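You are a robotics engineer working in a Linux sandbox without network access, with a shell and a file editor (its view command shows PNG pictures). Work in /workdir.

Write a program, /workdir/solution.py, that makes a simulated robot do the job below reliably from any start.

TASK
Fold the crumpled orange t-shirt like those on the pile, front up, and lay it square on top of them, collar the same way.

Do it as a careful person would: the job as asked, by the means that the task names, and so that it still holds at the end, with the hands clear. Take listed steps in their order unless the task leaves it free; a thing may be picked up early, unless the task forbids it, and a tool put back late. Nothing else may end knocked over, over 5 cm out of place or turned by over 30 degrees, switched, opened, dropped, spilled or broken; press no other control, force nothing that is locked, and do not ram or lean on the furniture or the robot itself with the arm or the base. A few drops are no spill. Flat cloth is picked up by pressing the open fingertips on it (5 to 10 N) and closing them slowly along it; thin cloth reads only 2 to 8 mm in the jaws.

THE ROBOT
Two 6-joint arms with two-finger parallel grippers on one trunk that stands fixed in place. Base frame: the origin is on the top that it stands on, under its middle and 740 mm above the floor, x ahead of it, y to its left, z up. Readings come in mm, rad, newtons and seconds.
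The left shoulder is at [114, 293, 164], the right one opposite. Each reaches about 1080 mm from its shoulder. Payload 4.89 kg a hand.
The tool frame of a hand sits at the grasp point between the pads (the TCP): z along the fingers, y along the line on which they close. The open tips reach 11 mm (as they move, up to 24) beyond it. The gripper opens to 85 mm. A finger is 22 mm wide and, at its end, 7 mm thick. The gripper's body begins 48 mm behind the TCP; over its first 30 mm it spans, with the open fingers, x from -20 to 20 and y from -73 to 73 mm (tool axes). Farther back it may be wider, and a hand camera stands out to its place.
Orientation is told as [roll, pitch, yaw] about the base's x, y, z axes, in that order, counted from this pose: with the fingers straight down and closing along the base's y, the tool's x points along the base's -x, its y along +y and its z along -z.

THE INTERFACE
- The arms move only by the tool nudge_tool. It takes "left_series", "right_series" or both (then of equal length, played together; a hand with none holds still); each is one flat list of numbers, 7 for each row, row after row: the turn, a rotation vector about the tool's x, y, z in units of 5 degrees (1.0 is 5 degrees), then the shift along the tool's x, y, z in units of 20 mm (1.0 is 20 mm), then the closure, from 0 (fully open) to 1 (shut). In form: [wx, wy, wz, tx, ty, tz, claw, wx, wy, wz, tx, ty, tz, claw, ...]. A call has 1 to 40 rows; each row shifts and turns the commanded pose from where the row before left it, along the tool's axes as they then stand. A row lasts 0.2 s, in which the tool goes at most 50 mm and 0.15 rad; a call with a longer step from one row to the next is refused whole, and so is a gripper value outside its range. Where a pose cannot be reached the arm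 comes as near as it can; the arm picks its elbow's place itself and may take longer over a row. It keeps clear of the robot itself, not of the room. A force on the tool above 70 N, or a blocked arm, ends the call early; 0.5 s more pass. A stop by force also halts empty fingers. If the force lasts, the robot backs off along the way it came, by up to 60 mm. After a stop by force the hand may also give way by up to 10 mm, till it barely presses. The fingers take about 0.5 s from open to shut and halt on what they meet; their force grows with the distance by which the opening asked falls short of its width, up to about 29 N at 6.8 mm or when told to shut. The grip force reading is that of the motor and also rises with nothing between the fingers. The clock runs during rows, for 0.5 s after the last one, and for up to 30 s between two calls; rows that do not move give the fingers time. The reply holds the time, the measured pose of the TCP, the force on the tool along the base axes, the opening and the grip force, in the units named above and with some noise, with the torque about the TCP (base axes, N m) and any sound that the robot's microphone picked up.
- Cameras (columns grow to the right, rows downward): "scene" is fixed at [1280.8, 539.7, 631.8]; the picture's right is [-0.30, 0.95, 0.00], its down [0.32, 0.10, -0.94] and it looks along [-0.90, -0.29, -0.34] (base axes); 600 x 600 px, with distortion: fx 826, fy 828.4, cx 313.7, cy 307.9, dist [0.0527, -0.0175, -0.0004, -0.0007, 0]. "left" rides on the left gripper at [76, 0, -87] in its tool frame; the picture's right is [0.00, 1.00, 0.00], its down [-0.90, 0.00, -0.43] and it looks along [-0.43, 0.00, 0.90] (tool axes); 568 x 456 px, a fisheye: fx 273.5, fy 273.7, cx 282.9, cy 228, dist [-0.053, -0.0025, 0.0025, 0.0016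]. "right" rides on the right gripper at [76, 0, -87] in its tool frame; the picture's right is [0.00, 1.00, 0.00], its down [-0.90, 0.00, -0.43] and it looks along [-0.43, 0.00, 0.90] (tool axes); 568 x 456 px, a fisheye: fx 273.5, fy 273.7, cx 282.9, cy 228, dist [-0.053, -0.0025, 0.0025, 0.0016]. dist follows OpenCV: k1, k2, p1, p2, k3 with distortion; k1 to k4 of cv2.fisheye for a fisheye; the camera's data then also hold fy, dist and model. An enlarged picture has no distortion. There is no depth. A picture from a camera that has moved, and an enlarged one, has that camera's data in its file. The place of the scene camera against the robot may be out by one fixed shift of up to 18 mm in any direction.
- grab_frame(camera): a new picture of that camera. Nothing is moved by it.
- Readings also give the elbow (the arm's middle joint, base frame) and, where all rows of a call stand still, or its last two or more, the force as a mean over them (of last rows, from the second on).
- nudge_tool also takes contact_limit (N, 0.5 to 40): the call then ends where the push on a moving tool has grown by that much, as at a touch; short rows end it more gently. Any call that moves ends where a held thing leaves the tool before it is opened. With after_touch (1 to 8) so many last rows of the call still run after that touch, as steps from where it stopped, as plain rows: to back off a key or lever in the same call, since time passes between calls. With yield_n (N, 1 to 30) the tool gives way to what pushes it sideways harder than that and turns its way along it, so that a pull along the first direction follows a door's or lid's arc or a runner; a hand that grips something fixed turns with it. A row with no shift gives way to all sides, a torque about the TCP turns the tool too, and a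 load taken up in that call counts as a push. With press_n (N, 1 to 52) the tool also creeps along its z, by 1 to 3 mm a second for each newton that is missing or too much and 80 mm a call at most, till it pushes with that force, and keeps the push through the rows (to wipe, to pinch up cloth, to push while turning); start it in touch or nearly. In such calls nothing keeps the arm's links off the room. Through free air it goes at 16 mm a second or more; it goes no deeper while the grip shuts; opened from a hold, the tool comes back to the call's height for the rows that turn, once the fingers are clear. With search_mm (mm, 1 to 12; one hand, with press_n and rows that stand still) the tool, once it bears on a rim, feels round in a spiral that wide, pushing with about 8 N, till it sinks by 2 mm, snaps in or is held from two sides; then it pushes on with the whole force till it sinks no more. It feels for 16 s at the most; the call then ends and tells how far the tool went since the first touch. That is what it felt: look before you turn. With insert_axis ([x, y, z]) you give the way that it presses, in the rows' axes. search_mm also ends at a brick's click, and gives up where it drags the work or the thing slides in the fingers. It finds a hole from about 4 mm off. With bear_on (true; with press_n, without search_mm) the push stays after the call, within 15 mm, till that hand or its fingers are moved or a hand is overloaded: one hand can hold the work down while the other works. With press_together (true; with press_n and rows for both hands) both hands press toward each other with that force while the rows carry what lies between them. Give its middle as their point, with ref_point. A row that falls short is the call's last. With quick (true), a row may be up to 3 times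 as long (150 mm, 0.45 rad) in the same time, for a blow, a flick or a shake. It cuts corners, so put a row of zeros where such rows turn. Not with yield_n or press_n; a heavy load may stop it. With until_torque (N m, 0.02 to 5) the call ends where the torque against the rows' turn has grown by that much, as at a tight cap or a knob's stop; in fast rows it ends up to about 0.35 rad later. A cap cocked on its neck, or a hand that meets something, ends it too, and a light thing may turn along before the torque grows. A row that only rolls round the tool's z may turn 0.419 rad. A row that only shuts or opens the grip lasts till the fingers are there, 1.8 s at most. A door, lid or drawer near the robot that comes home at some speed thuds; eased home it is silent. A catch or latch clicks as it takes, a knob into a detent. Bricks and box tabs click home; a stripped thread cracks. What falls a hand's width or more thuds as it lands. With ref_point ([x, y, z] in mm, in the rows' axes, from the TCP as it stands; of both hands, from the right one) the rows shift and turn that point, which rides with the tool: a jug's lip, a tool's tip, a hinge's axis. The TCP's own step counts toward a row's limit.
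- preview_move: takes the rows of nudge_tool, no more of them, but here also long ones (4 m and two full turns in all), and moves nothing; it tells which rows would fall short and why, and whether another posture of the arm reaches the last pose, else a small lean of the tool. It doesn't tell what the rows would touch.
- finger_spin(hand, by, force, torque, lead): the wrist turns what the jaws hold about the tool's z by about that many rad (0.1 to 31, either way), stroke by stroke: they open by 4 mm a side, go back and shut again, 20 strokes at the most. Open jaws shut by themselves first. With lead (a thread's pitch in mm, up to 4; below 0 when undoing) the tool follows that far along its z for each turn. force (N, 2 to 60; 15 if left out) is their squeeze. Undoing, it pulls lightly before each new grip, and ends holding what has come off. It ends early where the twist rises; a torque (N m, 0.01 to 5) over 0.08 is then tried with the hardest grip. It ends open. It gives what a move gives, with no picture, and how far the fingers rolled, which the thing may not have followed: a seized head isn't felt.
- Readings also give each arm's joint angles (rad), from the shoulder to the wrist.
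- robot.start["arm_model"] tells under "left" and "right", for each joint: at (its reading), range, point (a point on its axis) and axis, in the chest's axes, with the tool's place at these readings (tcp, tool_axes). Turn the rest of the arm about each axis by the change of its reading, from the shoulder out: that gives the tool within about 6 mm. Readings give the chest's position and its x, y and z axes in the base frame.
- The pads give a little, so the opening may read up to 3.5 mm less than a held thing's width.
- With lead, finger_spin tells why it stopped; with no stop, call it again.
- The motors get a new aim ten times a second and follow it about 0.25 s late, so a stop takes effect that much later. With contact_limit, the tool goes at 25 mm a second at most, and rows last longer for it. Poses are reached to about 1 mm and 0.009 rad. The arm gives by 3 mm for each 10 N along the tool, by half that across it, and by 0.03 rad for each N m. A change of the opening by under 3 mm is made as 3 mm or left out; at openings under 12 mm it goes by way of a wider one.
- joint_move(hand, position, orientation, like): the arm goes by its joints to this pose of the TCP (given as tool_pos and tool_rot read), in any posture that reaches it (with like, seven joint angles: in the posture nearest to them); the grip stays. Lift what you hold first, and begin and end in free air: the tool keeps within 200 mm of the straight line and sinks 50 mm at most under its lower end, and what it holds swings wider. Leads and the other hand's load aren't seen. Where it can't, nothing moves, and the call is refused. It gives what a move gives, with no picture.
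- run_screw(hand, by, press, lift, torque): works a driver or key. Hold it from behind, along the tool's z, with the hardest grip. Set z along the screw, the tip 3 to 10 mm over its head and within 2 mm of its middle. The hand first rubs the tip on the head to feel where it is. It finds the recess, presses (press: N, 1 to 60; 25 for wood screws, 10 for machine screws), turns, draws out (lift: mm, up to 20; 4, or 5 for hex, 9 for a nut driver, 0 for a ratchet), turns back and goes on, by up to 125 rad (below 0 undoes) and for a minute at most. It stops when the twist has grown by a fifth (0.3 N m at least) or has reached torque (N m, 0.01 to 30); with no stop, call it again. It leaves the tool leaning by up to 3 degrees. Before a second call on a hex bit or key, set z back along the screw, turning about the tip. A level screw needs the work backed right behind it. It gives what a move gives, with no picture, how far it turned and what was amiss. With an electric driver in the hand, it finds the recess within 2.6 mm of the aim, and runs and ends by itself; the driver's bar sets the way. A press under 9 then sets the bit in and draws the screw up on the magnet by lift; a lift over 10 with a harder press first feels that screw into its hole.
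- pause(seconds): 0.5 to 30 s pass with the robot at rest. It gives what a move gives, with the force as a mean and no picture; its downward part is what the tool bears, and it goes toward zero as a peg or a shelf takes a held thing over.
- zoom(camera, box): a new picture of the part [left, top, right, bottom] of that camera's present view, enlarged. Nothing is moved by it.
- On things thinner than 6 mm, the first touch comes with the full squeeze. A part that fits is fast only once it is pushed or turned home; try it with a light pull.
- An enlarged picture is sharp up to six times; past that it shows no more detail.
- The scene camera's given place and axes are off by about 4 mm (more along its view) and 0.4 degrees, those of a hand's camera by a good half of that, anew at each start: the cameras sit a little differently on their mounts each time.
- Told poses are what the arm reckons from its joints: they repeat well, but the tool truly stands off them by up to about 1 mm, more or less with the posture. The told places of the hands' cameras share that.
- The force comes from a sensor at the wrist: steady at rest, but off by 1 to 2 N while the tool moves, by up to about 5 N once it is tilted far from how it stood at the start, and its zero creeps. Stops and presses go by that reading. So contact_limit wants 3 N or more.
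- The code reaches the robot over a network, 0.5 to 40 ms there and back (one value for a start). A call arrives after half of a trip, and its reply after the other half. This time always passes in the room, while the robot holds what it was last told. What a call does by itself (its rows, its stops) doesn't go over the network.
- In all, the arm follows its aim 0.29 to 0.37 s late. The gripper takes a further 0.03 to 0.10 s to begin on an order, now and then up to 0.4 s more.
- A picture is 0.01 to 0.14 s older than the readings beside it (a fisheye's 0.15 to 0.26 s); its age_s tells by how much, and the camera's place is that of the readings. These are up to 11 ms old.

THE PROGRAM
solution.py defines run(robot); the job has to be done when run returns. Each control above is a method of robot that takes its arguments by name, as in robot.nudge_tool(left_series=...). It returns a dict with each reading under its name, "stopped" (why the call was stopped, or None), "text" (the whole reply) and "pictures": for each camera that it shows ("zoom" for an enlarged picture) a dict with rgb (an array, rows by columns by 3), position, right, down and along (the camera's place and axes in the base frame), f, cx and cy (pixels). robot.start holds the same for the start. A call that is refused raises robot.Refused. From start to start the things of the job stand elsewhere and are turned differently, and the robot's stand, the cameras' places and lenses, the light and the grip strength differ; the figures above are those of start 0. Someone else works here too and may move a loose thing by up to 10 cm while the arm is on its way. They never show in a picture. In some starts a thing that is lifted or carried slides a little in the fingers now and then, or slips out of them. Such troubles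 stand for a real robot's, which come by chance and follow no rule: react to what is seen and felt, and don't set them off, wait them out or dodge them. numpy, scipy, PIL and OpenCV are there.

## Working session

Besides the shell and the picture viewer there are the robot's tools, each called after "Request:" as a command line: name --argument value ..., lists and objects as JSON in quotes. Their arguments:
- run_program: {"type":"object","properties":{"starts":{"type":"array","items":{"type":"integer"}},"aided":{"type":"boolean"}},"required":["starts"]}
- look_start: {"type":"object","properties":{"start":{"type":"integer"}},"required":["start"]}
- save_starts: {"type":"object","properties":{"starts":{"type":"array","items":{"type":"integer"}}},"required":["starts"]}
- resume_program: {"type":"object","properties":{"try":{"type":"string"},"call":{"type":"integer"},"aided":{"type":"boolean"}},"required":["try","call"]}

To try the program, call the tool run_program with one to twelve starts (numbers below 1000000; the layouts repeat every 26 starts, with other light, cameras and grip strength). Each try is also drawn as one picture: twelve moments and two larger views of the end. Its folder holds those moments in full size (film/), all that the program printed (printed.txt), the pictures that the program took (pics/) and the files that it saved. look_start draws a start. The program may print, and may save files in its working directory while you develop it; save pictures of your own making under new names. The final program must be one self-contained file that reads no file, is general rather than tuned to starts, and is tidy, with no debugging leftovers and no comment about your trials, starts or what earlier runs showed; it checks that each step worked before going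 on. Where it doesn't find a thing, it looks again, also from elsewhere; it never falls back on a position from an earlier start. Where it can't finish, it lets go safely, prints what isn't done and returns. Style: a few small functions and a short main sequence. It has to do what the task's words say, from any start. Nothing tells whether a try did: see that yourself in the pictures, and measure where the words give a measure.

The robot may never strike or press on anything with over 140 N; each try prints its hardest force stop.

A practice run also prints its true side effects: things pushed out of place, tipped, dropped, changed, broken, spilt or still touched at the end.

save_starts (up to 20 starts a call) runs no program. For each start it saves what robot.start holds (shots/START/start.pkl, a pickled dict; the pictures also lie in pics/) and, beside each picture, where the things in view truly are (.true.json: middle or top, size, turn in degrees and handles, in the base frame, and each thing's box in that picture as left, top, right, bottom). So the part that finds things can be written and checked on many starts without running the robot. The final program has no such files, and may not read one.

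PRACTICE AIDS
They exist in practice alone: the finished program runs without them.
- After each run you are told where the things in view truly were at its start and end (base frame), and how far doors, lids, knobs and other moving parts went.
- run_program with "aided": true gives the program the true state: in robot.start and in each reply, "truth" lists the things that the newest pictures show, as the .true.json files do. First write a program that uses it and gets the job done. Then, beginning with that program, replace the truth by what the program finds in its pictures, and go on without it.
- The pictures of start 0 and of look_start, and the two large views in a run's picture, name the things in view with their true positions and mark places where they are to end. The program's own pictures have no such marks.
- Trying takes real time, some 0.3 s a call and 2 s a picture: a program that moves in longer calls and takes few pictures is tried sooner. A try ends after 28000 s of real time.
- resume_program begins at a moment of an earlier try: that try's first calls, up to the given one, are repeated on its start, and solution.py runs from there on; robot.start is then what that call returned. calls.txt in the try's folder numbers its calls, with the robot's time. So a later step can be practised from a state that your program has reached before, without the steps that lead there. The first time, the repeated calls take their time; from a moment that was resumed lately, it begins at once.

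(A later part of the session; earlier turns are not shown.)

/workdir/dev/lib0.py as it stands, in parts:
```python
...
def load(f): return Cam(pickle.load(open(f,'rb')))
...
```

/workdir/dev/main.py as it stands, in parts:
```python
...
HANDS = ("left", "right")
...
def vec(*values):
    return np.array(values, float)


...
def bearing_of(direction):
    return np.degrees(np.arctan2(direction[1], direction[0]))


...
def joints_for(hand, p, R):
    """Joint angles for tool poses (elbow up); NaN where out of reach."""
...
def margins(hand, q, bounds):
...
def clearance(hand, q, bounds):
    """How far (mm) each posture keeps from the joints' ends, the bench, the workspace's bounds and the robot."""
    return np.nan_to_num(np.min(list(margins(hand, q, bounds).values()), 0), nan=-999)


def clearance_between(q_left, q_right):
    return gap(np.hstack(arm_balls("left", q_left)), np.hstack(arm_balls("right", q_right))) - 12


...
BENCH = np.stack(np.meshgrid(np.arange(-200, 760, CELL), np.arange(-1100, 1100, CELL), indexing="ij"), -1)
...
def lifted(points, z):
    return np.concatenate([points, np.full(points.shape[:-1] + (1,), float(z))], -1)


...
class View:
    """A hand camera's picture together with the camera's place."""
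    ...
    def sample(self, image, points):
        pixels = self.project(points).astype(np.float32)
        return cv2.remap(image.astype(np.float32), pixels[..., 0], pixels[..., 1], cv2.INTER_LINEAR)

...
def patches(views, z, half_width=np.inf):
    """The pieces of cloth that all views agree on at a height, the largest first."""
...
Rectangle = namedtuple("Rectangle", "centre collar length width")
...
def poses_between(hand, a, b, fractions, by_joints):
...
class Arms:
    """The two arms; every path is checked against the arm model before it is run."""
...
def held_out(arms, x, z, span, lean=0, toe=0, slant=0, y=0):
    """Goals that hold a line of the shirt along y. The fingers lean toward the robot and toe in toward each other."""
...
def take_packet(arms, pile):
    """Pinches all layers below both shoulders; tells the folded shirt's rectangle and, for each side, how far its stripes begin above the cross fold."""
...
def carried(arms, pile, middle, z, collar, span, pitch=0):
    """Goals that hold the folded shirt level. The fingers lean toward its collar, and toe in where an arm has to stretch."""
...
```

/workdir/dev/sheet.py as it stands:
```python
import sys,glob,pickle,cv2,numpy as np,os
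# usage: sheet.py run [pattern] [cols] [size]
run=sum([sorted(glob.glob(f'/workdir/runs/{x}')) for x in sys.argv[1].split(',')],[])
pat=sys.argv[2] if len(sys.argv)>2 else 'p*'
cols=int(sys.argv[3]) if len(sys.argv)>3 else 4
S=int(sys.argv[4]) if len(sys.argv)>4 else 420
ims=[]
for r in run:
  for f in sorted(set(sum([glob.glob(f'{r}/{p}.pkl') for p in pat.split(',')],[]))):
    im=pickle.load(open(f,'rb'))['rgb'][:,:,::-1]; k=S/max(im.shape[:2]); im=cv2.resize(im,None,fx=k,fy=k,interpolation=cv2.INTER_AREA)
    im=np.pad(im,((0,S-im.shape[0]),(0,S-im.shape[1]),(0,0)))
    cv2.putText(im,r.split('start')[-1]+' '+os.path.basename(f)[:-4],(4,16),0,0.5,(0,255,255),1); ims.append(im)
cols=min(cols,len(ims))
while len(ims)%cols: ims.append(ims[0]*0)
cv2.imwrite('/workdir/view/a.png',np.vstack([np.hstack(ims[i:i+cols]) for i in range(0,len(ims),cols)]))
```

```bash
cd /workdir && for d in runs/020_* runs/021_* runs/019_*; do echo "--- $d: $(grep -h '^==' $d/log.txt 2>/dev/null| tr -d '=\n' | cut -c1-200) $(ls $d | grep -c pkl)"; done; for n in 013 014 015 016; do echo "##### $n"; sed -n '/^def experiment/,$p' runs/${n}_start1015/solution.py | cut -c1-220 | head -30; done; cat dev/fres.py
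```

```text
--- runs/020_start0:  0
--- runs/020_start1:  0
--- runs/020_start6:  0
--- runs/020_start7:  1
--- runs/020_start8:  1
--- runs/021_start0:  1
--- runs/021_start1:  1
--- runs/021_start6:  1
--- runs/019_start1:  survey pick_up spread_diagonal lay_yoke take_shoulder lay_open take_side 27
--- runs/019_start1008:  survey pick_up spread_diagonal spread_diagonal lay_yoke take_shoulder lay_open take_side fold_sides take_cross_fold fold_half take_collar lay_on_pile inspect lay_on_pile inspect lay_on_pile inspect 91
--- runs/019_start1013:  survey pick_up spread_diagonal lay_yoke take_shoulder spread_diagonal lay_yoke take_shoulder 25
--- runs/019_start1014:  survey pick_up spread_diagonal lay_yoke take_shoulder lay_open take_side pick_up 24
--- runs/019_start11:  survey pick_up spread_diagonal lay_yoke take_shoulder lay_open take_side lay_open take_side fold_sides take_cross_fold fold_half take_collar lay_on_pile inspect lay_on_pile inspect 75
--- runs/019_start17:  survey pick_up spread_diagonal lay_yoke take_shoulder lay_open take_side fold_sides take_cross_fold fold_half take_collar lay_on_pile inspect lay_on_pile inspect lay_on_pile inspect 84
--- runs/019_start19:  survey pick_up spread_diagonal lay_yoke take_shoulder lay_open take_side fold_sides take_cross_fold fold_half take_collar lay_on_pile inspect lay_on_pile inspect lay_on_pile inspect 84
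--- runs/019_start26:  survey pick_up spread_diagonal lay_yoke take_shoulder lay_open take_side pick_up spread_diagonal lay_yoke take_shoulder 32
--- runs/019_start27:  survey pick_up spread_diagonal lay_yoke take_shoulder lay_open take_side pick_up 24
--- runs/019_start7:  survey pick_up spread_diagonal lay_yoke take_shoulder lay_open take_side lay_open 22
--- runs/019_start8:  survey pick_up spread_diagonal lay_yoke take_shoulder lay_open take_side pick_up 24
--- runs/019_start9:  survey pick_up spread_diagonal lay_yoke take_shoulder lay_open spread_diagonal lay_yoke take_shoulder lay_open take_side lay_open 33
##### 013
def experiment(robot, k):
    arms = resumed(robot)
    arms.move(Leg({h: Goal(arms.position(h) - 130 * EY) for h in HANDS}, 25)); release(arms, HANDS)
    roll_half(robot, arms, 342, 200, 305, 35)
    release(arms, HANDS); find_shirt(arms)
##### 014
def experiment(robot, k):
    n = int(os.environ.get('RUN') or re.findall(r'(\d+)_start', os.getcwd())[0]) % 3
    _log('variant', n, time.strftime('%X'))
    arms = resumed(robot)
    arms.move(Leg({h: Goal(arms.position(h) - 130 * EY) for h in HANDS}, 25)); release(arms, HANDS)
    shape = roll_half(robot, arms, 354, *[(285, 410), (255, 430), (305, 390)][n])
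    tow(robot, arms, shape, Rectangle(vec(264, 725), heading(181), 354, 282), *[(False, False, 22), (True, True, 45), (True, False, 22)][n])
##### 015
def experiment(robot, k):
    n = int(os.environ.get('RUN') or re.findall(r'(\d+)_start', os.getcwd())[0]) % 3
    _log('variant', n, time.strftime('%X'))
    arms = resumed(robot)
    arms.move(Leg({h: Goal(arms.position(h) - 130 * EY) for h in HANDS}, 25)); release(arms, HANDS)
    shape = roll_half(robot, arms, 354, *[(285, 410), (255, 430), (305, 390)][n])
    tow(robot, arms, shape, Rectangle(vec(264, 725), heading(181), 354, 282), *[(False, False, 22), (True, True, 45), (True, False, 22)][n])
##### 016
def experiment(robot, k):
    n = int(os.environ.get('RUN') or re.findall(r'(\d+)_start', os.getcwd())[0]) % 3
    _log('variant', n, time.strftime('%X'))
    arms = resumed(robot)
    arms.move(Leg({h: Goal(arms.position(h) - 130 * EY) for h in HANDS}, 25)); release(arms, HANDS)
    shape = roll_half(robot, arms, 354, *[(285, 410), (255, 430), (305, 390)][n])
    tow(robot, arms, shape, Rectangle(vec(264, 725), heading(181), 354, 282), *[(False, False, 22), (True, True, 45), (True, False, 22)][n])
# dry run of a resume experiment: fres.py start stage Lx Ly Lz Rx Ry Rz held shift
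import sys,os; sys.path.insert(0,'/workdir/dev')
from fake import *
import solution as S
k=int(sys.argv[1]); d=f'/tmp/f_start{k}'; os.system(f'rm -rf {d}; mkdir -p {d}'); os.chdir(d); r=Fake(k,S)
P=pickle.load(open(sys.argv[2],'rb'))['tcp']
for h in HANDS: r.st[h+'_tool_pos'],r.st[h+'_tool_rot']=P[h]; r.st[h+'_width']=float(sys.argv[3])
r.start=r.st; seq=eval(sys.argv[4])
def shapes():
    L,x,y,a=seq[min(len(seq)-1,max(0,(r.opened-2*(float(sys.argv[3])<9))//2))]; d=-vec(np.cos(np.radians(a)),np.sin(np.radians(a))); A=np.array([[-d[1],d[0]],d]); o=vec(x,y)
    return [(rect(140,0,355)@[[0,1],[1,0]]+[r.E-378,724],[q@[[0,1],[1,0]]+[r.E-378,724] for q in stripes(141)],38),(rect(141,0,L)@A+o,[q@A+o for q in stripes(142)],15)]
r.shapes=shapes; r.sync=lambda:0
S.run(r); print(''.join(l[:230].rstrip()+'\n' for l in open('log.txt') if ' p' not in l[:9]))
```

```bash
cd /workdir && python dev/sheet.py '013_*,014_*,015_*,016_*' 'p*scene*,p*left*' 7 285
```

```text
(no output)
```

View /workdir/view/a.png

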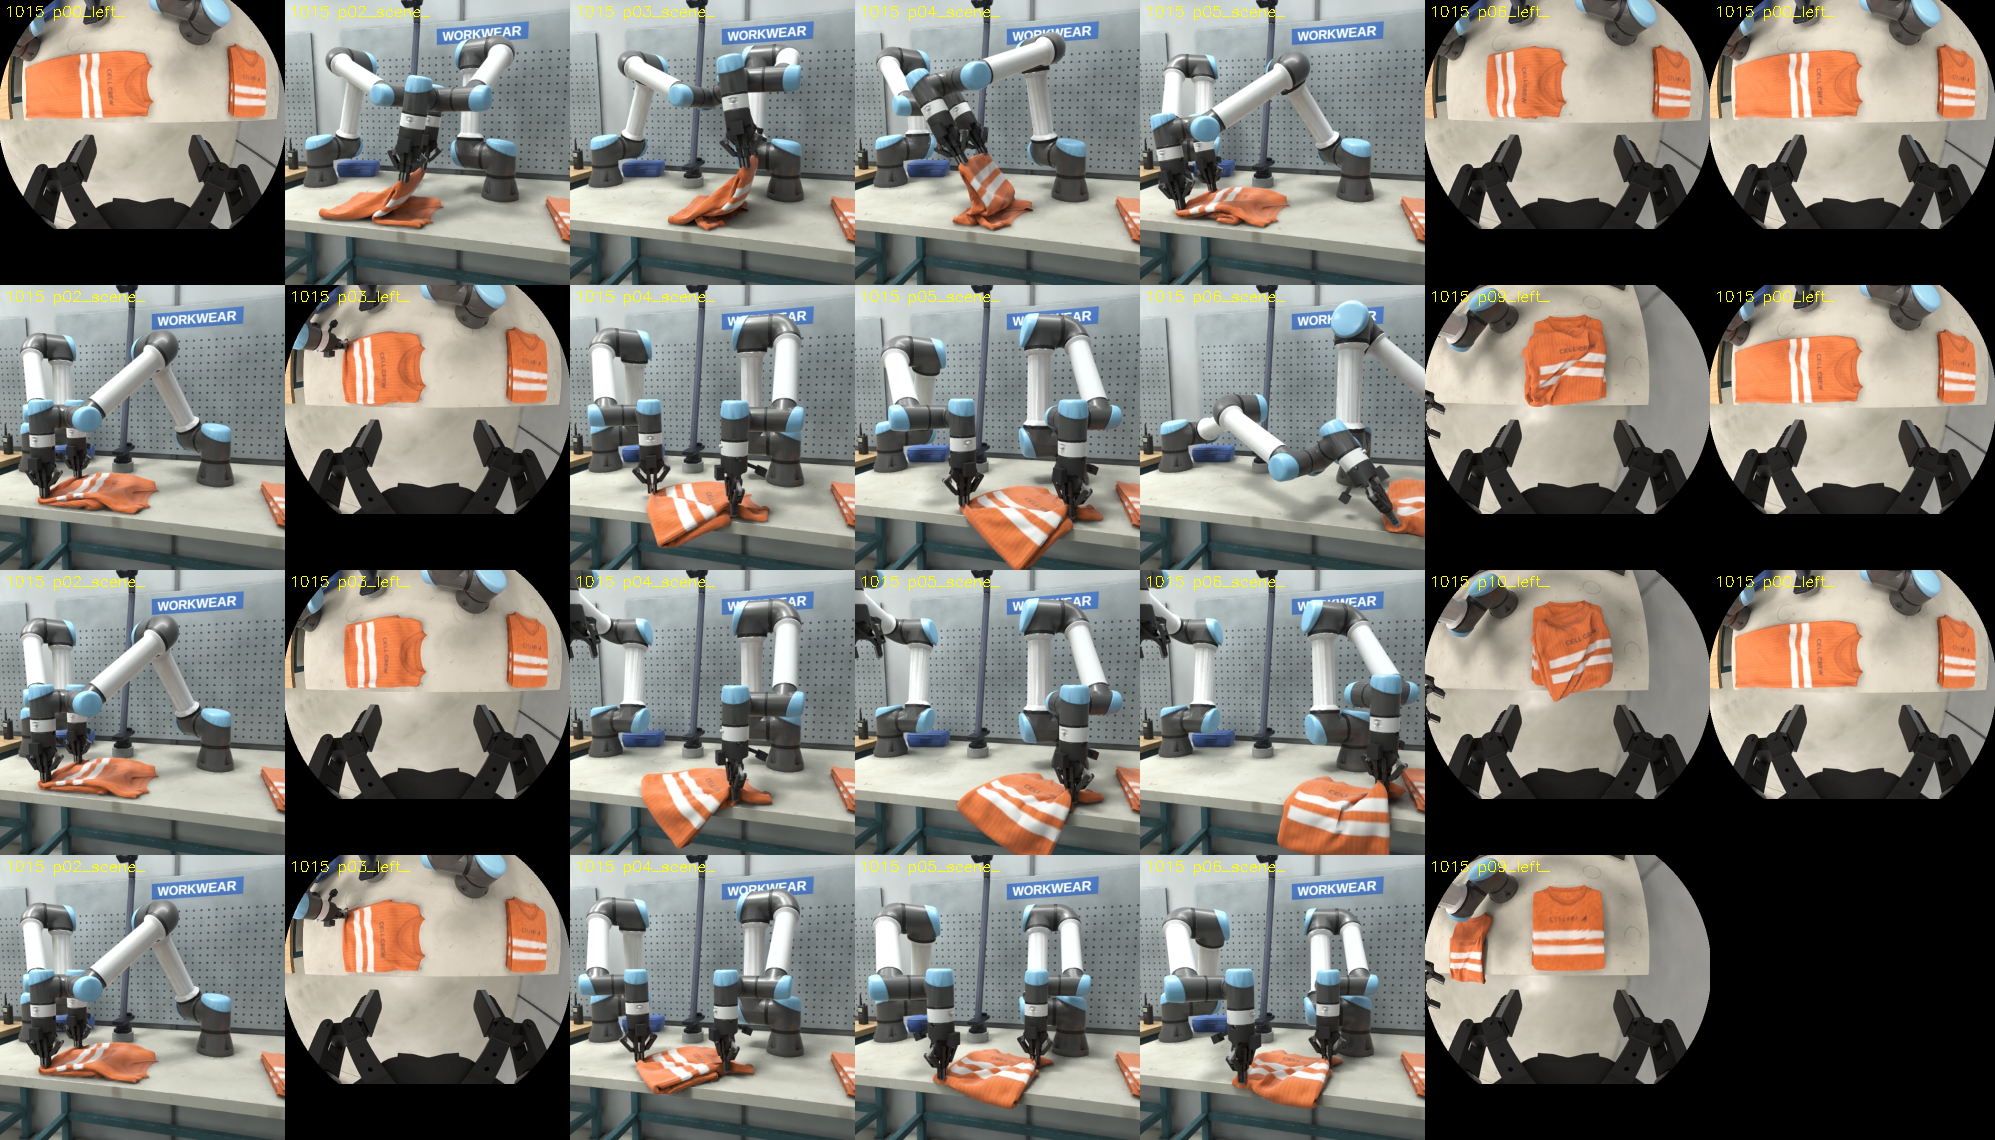

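```bash
cd /workdir && sed -n '/^def fold_half/,/^def /p' runs/011_start1015/solution.py | cut -c1-200; python dev/sheet.py '011_start1015,011_start1,011_start17,011_start1008' 'p*scene_fold_half,p*left_fold_half' 7 285; ls runs/011_start1015 | tr '\n' ' '
```

```text
def fold_half(arms, length):
    """Lifts the strip along the cross fold and lays it down again with the hem's part under it."""
    strip = find_shirt(arms, 15)
    shape = folded_shape(strip)
    up, out = -shape.collar, left_of(shape.collar)
    middle = shape.centre + up * (shape.length / 2 - length)
    pinch_line(arms, {"left": strip.end(middle, out) - 25 * out, "right": strip.end(middle, -out) + 25 * out}, -out)
    start = {hand: arms.pose(hand) for hand in HANDS}

    def shifted(ahead, z, lean=0):
        return {hand: Goal(at(pose.position[:2] + ahead * up, z), tilted(pose.axes, up, lean))
                for hand, pose in start.items()}

    height = K["h"]
    arms.move(Leg(shifted(20, 70), 30), Leg(shifted(height - 35, height, 10), 40))
    arms.move(Leg(shifted(2 * height - shape.length, 40, 35), 35))
    release(arms, HANDS)


def corners_of(shape):
calls.txt film film.png log.txt p00_left_survey.pkl p01_right_survey.pkl p02_left_survey.pkl p03_right_survey.pkl p04_left_pick_up.pkl p05_right_pick_up.pkl p06_right_take_lowest_corner.pkl p07_right_take_lowest_corner.pkl p08_right_take_lowest_corner.pkl p09_scene_take_shoulder.pkl p10_left_take_shoulder.pkl p11_scene_take_shoulder.pkl p12_scene_take_shoulder.pkl p13_scene_take_shoulder.pkl p14_scene_lay_open.pkl p15_left_lay_open.pkl p16_right_lay_open.pkl p17_scene_lay_open.pkl p18_scene_lay_open.pkl p19_scene_lay_open.pkl p20_scene_lay_open.pkl p21_left_lay_open.pkl p22_right_lay_open.pkl p23_scene_lay_open.pkl p24_scene_fold_sides.pkl p25_scene_fold_sides.pkl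 p26_scene_fold_sides.pkl p27_left_fold_half.pkl p28_right_fold_half.pkl p29_scene_fold_half.pkl p30_scene_fold_half.pkl p31_scene_fold_half.pkl p32_left_stack.pkl p33_right_stack.pkl pics printed.txt solution.py 
```

View /workdir/view/a.png

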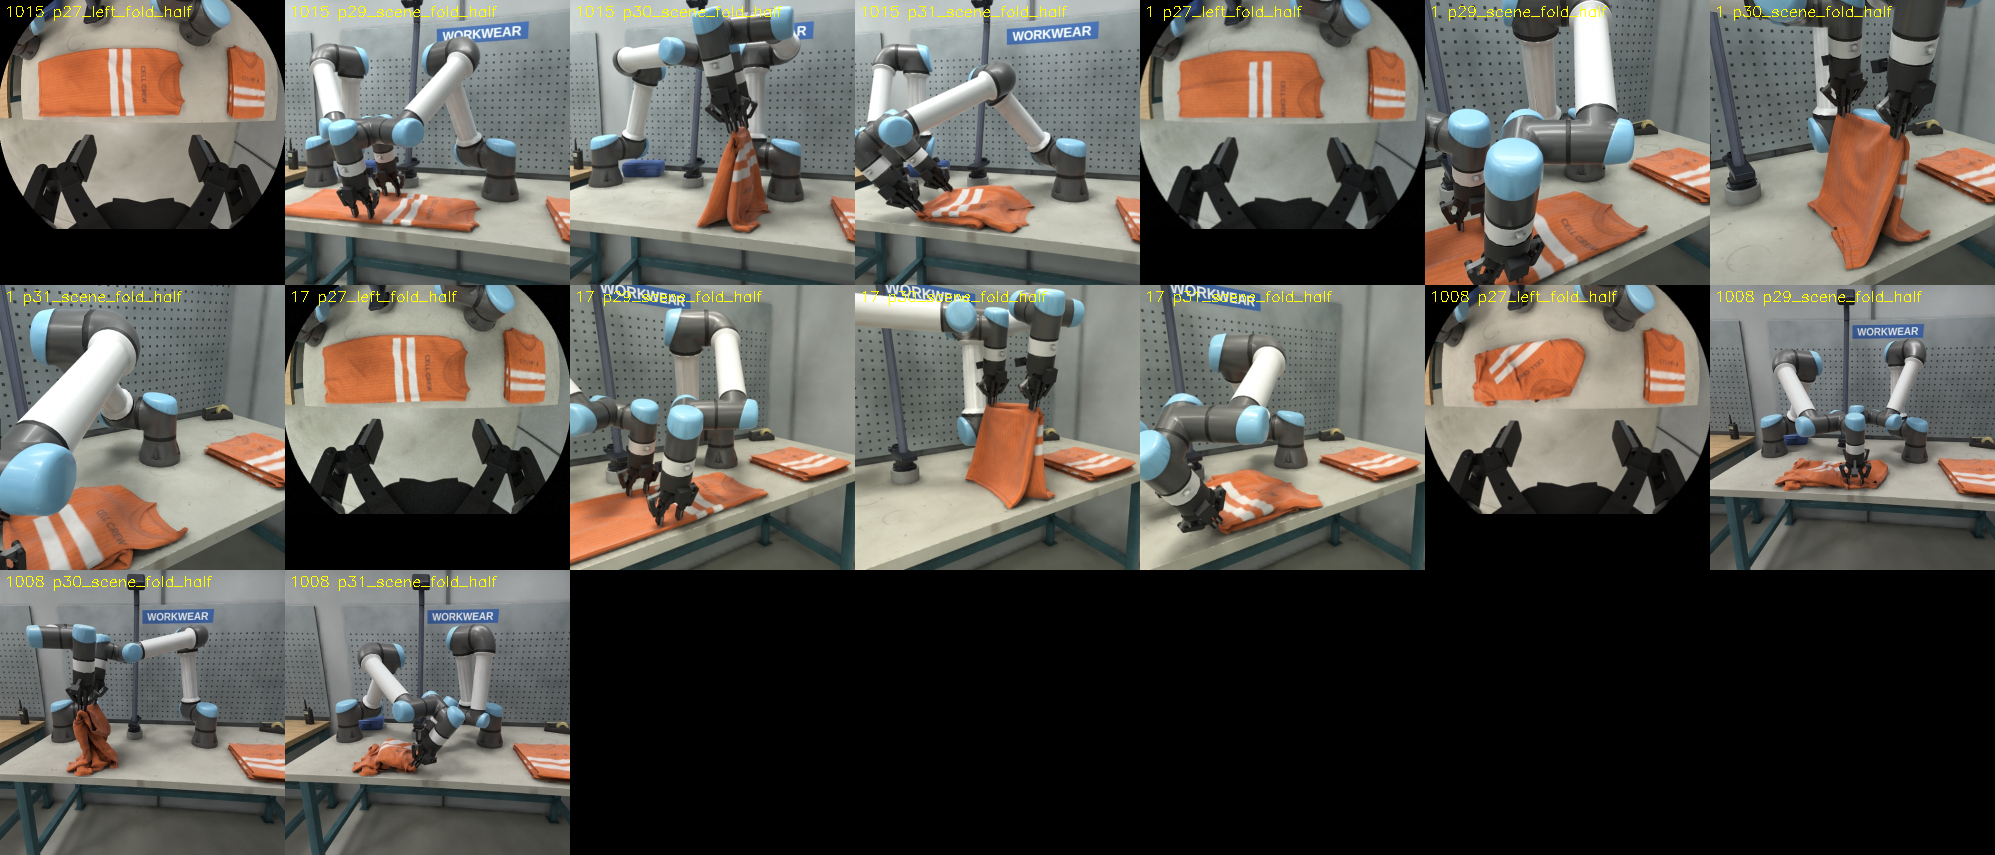

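```bash
cd /workdir && cat > /tmp/map.py <<'E'
import sys; sys.path.insert(0,'/workdir/dev')
from main import *
import pickle
class R: start=pickle.load(open('/workdir/shots/0/start.pkl','rb'))
arms=Arms(R); arms.bounds=[-255,900]
def room(g):
    q={h:joints_for(h,g[h].position,g[h].axes) for h in HANDS}
    return [round(float(x)) for x in (clearance('left',q['left'],arms.bounds)[0],clearance('right',q['right'],arms.bounds)[0],np.nan_to_num(clearance_between(q['left'],q['right']),nan=-999)[0])]
def desc(a):
    z=a[:,2]; return (round(np.degrees(np.arccos(-z[2]))),round(bearing_of(z)))
for y in (620,645,674,700):
    pile=Rectangle(vec(300,y),vec(-1,0),353,282)
    for z in (95,140):
        print('y',y,'z',z)
        for x in (110,125,140,155,170,190,230,280,330):
            g=carried(arms,pile,vec(x,y-6),z,pile.collar,212,30)
            print('   ',x,room(g),desc(g['left'].axes),desc(g['right'].axes))
E
python /tmp/map.py
```

```text
y 620 z 95
    110 [43, 31, -42] (60, 180) (70, 150)
    125 [44, 30, -35] (60, 180) (70, 150)
    140 [46, 30, -25] (60, 180) (70, 150)
    155 [47, 30, -15] (60, 180) (70, 150)
    170 [48, 30, -7] (60, 180) (70, 150)
    190 [50, 30, 8] (60, 180) (70, 150)
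    230 [53, 50, 15] (60, 180) (70, 130)
    280 [62, 20, 16] (45, 180) (70, 98)
    330 [70, 93, 31] (30, 180) (40, 90)
y 620 z 140
    110 [24, 8, -32] (30, -90) (20, 90)
    125 [23, 12, -34] (20, -90) (20, 90)
    140 [20, 16, -35] (10, -90) (20, 90)
    155 [47, 30, -24] (60, 180) (70, 150)
    170 [48, 30, -15] (60, 180) (70, 150)
    190 [50, 30, 1] (60, 180) (70, 150)
    230 [53, 41, 16] (60, 180) (70, 136)
    280 [56, 41, 15] (60, 180) (70, 94)
    330 [70, 93, 31] (30, 180) (40, 90)
y 645 z 95
    110 [42, 31, -24] (60, 180) (70, 150)
    125 [43, 30, -18] (60, 180) (70, 150)
    140 [44, 30, -9] (60, 180) (70, 150)
    155 [46, 30, 1] (60, 180) (70, 150)
    170 [47, 30, 11] (60, 180) (70, 150)
    190 [49, 35, 14] (60, 180) (70, 142)
    230 [52, 28, 17] (60, 180) (70, 116)
    280 [61, 20, 15] (45, 180) (70, 98)
    330 [70, 90, 21] (30, 180) (40, 90)
y 645 z 140
    110 [42, 10, -24] (60, 180) (30, 90)
    125 [43, 30, -27] (60, 180) (70, 150)
    140 [44, 30, -18] (60, 180) (70, 150)
    155 [46, 30, -6] (60, 180) (70, 150)
    170 [47, 30, 4] (60, 180) (70, 150)
    190 [49, 30, 15] (60, 180) (70, 148)
    230 [52, 79, 15] (60, 180) (70, 122)
    280 [61, 45, 15] (45, 180) (70, 96)
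    330 [70, 90, 19] (30, 180) (40, 90)
y 674 z 95
    110 [19, 32, -24] (30, 180) (70, 150)
    125 [32, 31, -14] (30, 180) (70, 150)
    140 [43, 30, 0] (60, 180) (70, 150)
    155 [45, 30, 15] (60, 180) (70, 150)
    170 [46, 50, 15] (60, 180) (70, 138)
    190 [56, 45, 16] (45, 180) (70, 132)
    230 [58, 27, 18] (45, 180) (70, 116)
    280 [68, 20, 15] (30, 180) (70, 100)
    330 [69, 18, 21] (30, 180) (70, 88)
y 674 z 140
    110 [41, 32, -18] (60, 180) (70, 150)
    125 [42, 31, -4] (60, 180) (70, 150)
    140 [43, 30, 5] (60, 180) (70, 150)
    155 [45, 30, 15] (60, 180) (70, 150)
    170 [46, 39, 14] (60, 180) (70, 142)
    190 [47, 66, 16] (60, 180) (70, 132)
    230 [58, 71, 16] (45, 180) (70, 114)
    280 [68, 55, 18] (30, 180) (70, 100)
    330 [69, 26, 19] (30, 180) (70, 88)
y 700 z 95
    110 [16, 50, -33] (30, 180) (70, 142)
    125 [41, 18, -19] (60, 180) (70, 148)
    140 [42, 32, -8] (60, 180) (70, 146)
    155 [44, 6, 7] (60, 180) (70, 146)
    170 [55, 19, 14] (45, 180) (70, 144)
    190 [67, 40, 15] (30, 180) (70, 130)
    230 [68, 26, 15] (30, 180) (70, 116)
    280 [68, 21, 19] (30, 180) (70, 102)
    330 [69, 18, 14] (30, 180) (70, 88)
y 700 z 140
    110 [40, 34, -28] (60, 180) (70, 148)
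    125 [41, 11, -13] (60, 180) (70, 148)
    140 [42, 28, -3] (60, 180) (70, 146)
    155 [44, 38, 7] (60, 180) (70, 144)
    170 [64, 15, 15] (30, 180) (70, 144)
    190 [67, 55, 17] (30, 180) (70, 136)
    230 [68, 73, 16] (30, 180) (70, 118)
    280 [68, 67, 21] (30, 180) (70, 104)
    330 [69, 29, 17] (30, 180) (70, 90)
```

```bash
cd /workdir && grep '#29 ' runs/023_start19/log.txt | cut -c1-600; grep -l "would meet" runs/*/log.txt | wc -l; grep -h "would meet" runs/01[7-9]*/log.txt runs/02*/log.txt | cut -c1-250; cat > /tmp/t7.py <<'E'
import sys; sys.path.insert(0,'/workdir/dev')
from main import *
import pickle,glob
ims=[]
for s in (7,12,19,1):
    vs=[View(pickle.load(open(f,'rb'))) for f in sorted(glob.glob(f'/workdir/runs/023_start{s}/p*take_packet.pkl'))]
    p=patches(vs,20,560)[0]
    im=np.zeros(p.mask.shape+(3,),np.uint8); im[p.mask]=(255,255,255); im[p.orange]=(0,120,255)
    row=[im[110:360,390:650]]+[v.sample(v.rgb[:,:,::-1],lifted(BENCH,20)).astype(np.uint8)[110:360,390:650] for v in vs]+[np.dstack([v.sample(v.orange,lifted(BENCH,20))*255]*3).astype(np.uint8)[110:360,390:650] for v in vs]
    ims.append(np.hstack(row))
cv2.imwrite('/workdir/view/a.png',np.vstack(ims))
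class R: start=pickle.load(open('/workdir/shots/0/start.pkl','rb'))
arms=Arms(R); arms.bounds=[-255,900]
span=759.4; slope=dict(span=span,toe=15,slant=0.45*span,y=-50)
a=held_out(arms,160,300,lean=40,**slope)['right']; b=held_out(arms,np.interp(365,[315,465],[290,365]),50,**slope)['right']
P,A=poses_between('right',a,b,np.linspace(0,1,10),False)
q=joints_for('right',P,A); m=margins('right',q,arms.bounds)
for i in range(10): print(P[i].round(),A[i][:,2].round(2),q[i].round(2),{k:round(v[i]) for k,v in m.items()})
E
python /tmp/t7.py
```

```text
  #29 mv22 t=41.9 r=744 L[229 290 532] F[-1.1 -2.1 -1.9] w2.5 R[ 211 -386  218] F[0.7 1.3 1.2] w5.3  right hand out of reach, approached as far as the arm can: row 14 (row 14: the arm would meet the robot's body; short by
13
  #83 mv26 t=152.2 r=3761 L[146 320 159] F[ 0.5 -5.  -0.3] w3.1 R[ 148 -319  162] F[0.3 7.5 0.1] w3.1  left hand out of reach, approached as far as the arm can: row 23 (row 23: the arm would meet the robot's body; short by  right hand out of reach, a
  #56 mv24 t=98.9 r=3058 L[140 282 186] F[ 2.1 -3.9 -0.2] w3.6 R[ 140 -282  185] F[ 3.9  4.8 -3.1] w2.7  left hand out of reach, approached as far as the arm can: row 20 (row 20: the arm would meet the robot's body; short by 
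  #37 mv11 t=52.9 r=1606 R[248 226 194] F[-0.9 -0.1  0.1] w45.1  right hand out of reach, approached as far as the arm can: row 7 (row 7: the arm would meet the other arm; short by 66.0
  #55 mv26 t=88.9 r=1986 L[156 321 172] F[-0.5 -4.6 -0.1] w3.2 R[ 156 -320  174] F[-0.7  4.7 -1.4] w3.2  right hand out of reach, approached as far as the arm can: row 22 (row 22: the arm would meet the robot's body; short by
  #46 mv26 t=70.2 r=1690 L[155 322 174] F[ 1.6 -6.  -0.6] w2.8 R[ 156 -322  174] F[ 0.2  4.9 -1.5] w3.1  left hand out of reach, approached as far as the arm can: row 22 (row 22: the arm would meet the robot's body; short by  right hand out of reach,
['stopped', 'text', 'left hand would fall short', 'truth', 'pictures'] left hand would fall short: row 1 (row 1: the arm would meet the robot's body; short by 111.0 mm and 0.419 rad; no clear posture reaches the last pose from here; it does with the 
['stopped', 'text', 'right hand would fall short', 'truth', 'pictures'] right hand would fall short: row 1 (row 1: the arm would meet the other arm; short by 39.0 mm and 0.14 rad; no clear posture reaches the last pose from here)
['stopped', 'text', 'left hand would fall short', 'right hand would fall short', 'truth', 'pictures'] left hand would fall short: row 1 (row 1: the arm would meet the other arm; short by 63.0 mm and 0.105 rad; another posture of the arm reaches the l
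right hand would fall short: row 1 (row 1: the arm would meet the other arm; short by 63.0 mm and 0.192 rad; no clear posture reaches the last pose from here)
['stopped', 'text', 'left hand would fall short', 'right hand would fall short', 'truth', 'pictures'] left hand would fall short: row 1 (row 1: the arm would meet the other arm; short by 47.0 mm and 0.367 rad; another posture of the arm reaches the l
right hand would fall short: row 1 (row 1: the arm would meet the other arm; short by 35.0 mm and 0.105 rad; another posture of the arm reaches the last pose)
['stopped', 'text', 'right hand would fall short', 'truth', 'pictures'] right hand would fall short: row 1 (row 1: the arm would meet the other arm; short by 72.0 mm and 0.14 rad; no clear posture reaches the last pose from here)
  #29 mv22 t=41.9 r=744 L[229 290 532] F[-1.1 -2.1 -1.9] w2.5 R[ 211 -386  218] F[0.7 1.3 1.2] w5.3  right hand out of reach, approached as far as the arm can: row 14 (row 14: the arm would meet the robot's body; short by
[ 160. -389.  300.] [-0.62  0.26 -0.74] [-0.69 -0.63  2.11  0.76  1.77 -2.09] {'joint': 226, 'back': 59, 'front': 542, 'table': 291, 'wrist': 404, 'mast': 78, 'foot': 45, 'upper': 39, 'fore': 77}
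[ 177. -389.  272.] [-0.56  0.26 -0.79] [-0.68 -0.64  2.16  0.87  1.72 -2.11] {'joint': 209, 'back': 56, 'front': 539, 'table': 269, 'wrist': 387, 'mast': 77, 'foot': 36, 'upper': 21, 'fore': 78}
[ 194. -389.  244.] [-0.5   0.26 -0.83] [-0.67 -0.65  2.22  0.99  1.68 -2.14] {'joint': 191, 'back': 53, 'front': 537, 'table': 247, 'wrist': 370, 'mast': 75, 'foot': 34, 'upper': 10, 'fore': 80}
[ 212. -389.  217.] [-0.43  0.26 -0.86] [-0.67 -0.65  2.29  1.11  1.64 -2.16] {'joint': 172, 'back': 52, 'front': 535, 'table': 225, 'wrist': 351, 'mast': 75, 'foot': 38, 'upper': 7, 'fore': 81}
[ 229. -389.  189.] [-0.37  0.26 -0.89] [-0.67 -0.65  2.35  1.24  1.59 -2.18] {'joint': 152, 'back': 52, 'front': 535, 'table': 202, 'wrist': 330, 'mast': 75, 'foot': 49, 'upper': 10, 'fore': 82}
[ 246. -389.  161.] [-0.29  0.26 -0.92] [-0.67 -0.64  2.42  1.38  1.55 -2.2 ] {'joint': 132, 'back': 54, 'front': 535, 'table': 179, 'wrist': 309, 'mast': 78, 'foot': 46, 'upper': 22, 'fore': 84}
[ 263. -389.  133.] [-0.22  0.26 -0.94] [-0.67 -0.62  2.49  1.53  1.5  -2.22] {'joint': 111, 'back': 59, 'front': 535, 'table': 157, 'wrist': 286, 'mast': 83, 'foot': 47, 'upper': 22, 'fore': 85}
[ 281. -389.  106.] [-0.15  0.26 -0.95] [-0.67 -0.59  2.56  1.69  1.46 -2.23] {'joint': 90, 'back': 68, 'front': 535, 'table': 133, 'wrist': 262, 'mast': 93, 'foot': 55, 'upper': 25, 'fore': 87}
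[ 298. -389.   78.] [-0.07  0.26 -0.96] [-0.67 -0.53  2.63  1.87  1.41 -2.25] {'joint': 69, 'back': 84, 'front': 526, 'table': 110, 'wrist': 236, 'mast': 111, 'foot': 57, 'upper': 35, 'fore': 88}
[ 315. -389.   50.] [-0.    0.26 -0.97] [-0.67 -0.45  2.7   2.09  1.37 -2.26] {'joint': 48, 'back': 110, 'front': 513, 'table': 86, 'wrist': 209, 'mast': 143, 'foot': 30, 'upper': 48, 'fore': 89}
```

View /workdir/view/a.png

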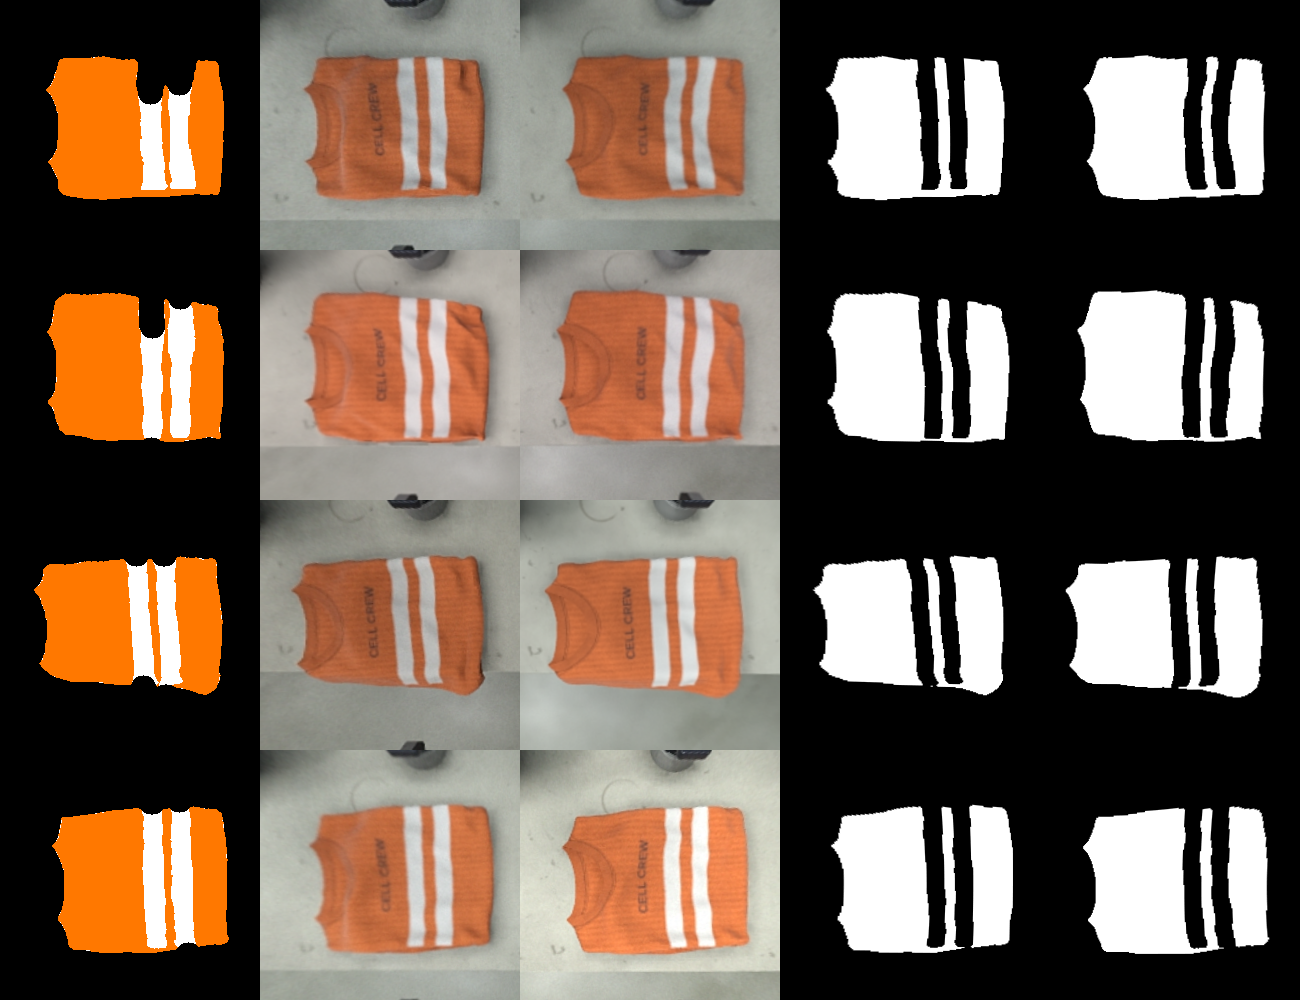

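```bash
cd /workdir && sed -i 's/for y in (620,645,674,700)/for y in (712,724,732)/; s/for x in (110,125,140,155,170,190,230,280,330)/for x in (160,170,180,190,200,230,330)/; s/y-6/y/' /tmp/map.py && python /tmp/map.py; cat dev/sub.py; python dev/sheet.py '023_start19' 'p*take_side*,p*cross*,p*take_packet*' 4 480
```

```text
y 712 z 95
    160 [43, 18, 0] (60, 180) (70, 136)
    170 [44, 14, 9] (60, 180) (70, 136)
    180 [45, 20, 16] (60, 180) (70, 134)
    190 [67, 25, 15] (30, 180) (70, 132)
    200 [67, 34, 14] (30, 180) (70, 126)
    230 [67, 26, 15] (30, 180) (70, 116)
    330 [69, 19, 20] (30, 180) (70, 90)
y 712 z 140
    160 [43, 8, -2] (60, 180) (70, 138)
    170 [44, 23, 3] (60, 180) (70, 136)
    180 [45, 34, 9] (60, 180) (70, 134)
    190 [55, 19, 15] (45, 180) (70, 134)
    200 [67, 30, 16] (30, 180) (70, 132)
    230 [67, 74, 17] (30, 180) (70, 120)
    330 [69, 34, 21] (30, 180) (70, 92)
y 724 z 95
    160 [43, 9, -8] (60, 180) (70, 130)
    170 [44, 4, 1] (60, 180) (70, 130)
    180 [44, 11, 6] (60, 180) (70, 128)
    190 [45, 17, 11] (60, 180) (70, 126)
    200 [46, 22, 16] (60, 180) (70, 124)
    230 [67, 26, 14] (30, 180) (70, 116)
    330 [69, 18, 19] (30, 180) (70, 90)
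y 724 z 140
    160 [43, 11, -15] (60, 180) (70, 132)
    170 [44, 25, -10] (60, 180) (70, 130)
    180 [44, 9, 0] (60, 180) (70, 130)
    190 [45, 22, 5] (60, 180) (70, 128)
    200 [46, 32, 10] (60, 180) (70, 126)
    230 [67, 50, 15] (30, 180) (70, 120)
    330 [69, 33, 19] (30, 180) (70, 92)
y 732 z 95
    160 [43, 4, -15] (60, 180) (70, 126)
    170 [43, 10, -10] (60, 180) (70, 124)
    180 [44, 6, -1] (60, 180) (70, 124)
    190 [45, 12, 3] (60, 180) (70, 122)
    200 [55, 7, 8] (45, 180) (70, 122)
    230 [67, 22, 14] (30, 180) (70, 116)
    330 [69, 18, 19] (30, 180) (70, 90)
y 732 z 140
    160 [4, 13, -25] (30, 90) (70, 128)
    170 [43, 25, -20] (60, 180) (70, 126)
    180 [44, 11, -10] (60, 180) (70, 126)
    190 [45, 24, -5] (60, 180) (70, 124)
    200 [45, 6, 5] (60, 180) (70, 124)
    230 [48, 37, 18] (60, 180) (70, 118)
    330 [69, 32, 18] (30, 180) (70, 92)
def sub(f,a,b,n=1):
    f='/workdir/'+f; s=open(f).read(); assert a in s,(f,a); open(f,'w').write(s.replace(a,b,n))
def cut(f,a,b,new=''):
    f='/workdir/'+f; s=open(f).read(); i=s.index(a); j=s.index(b,i) if b else len(s); open(f,'w').write(s[:i]+new+s[j:])
```

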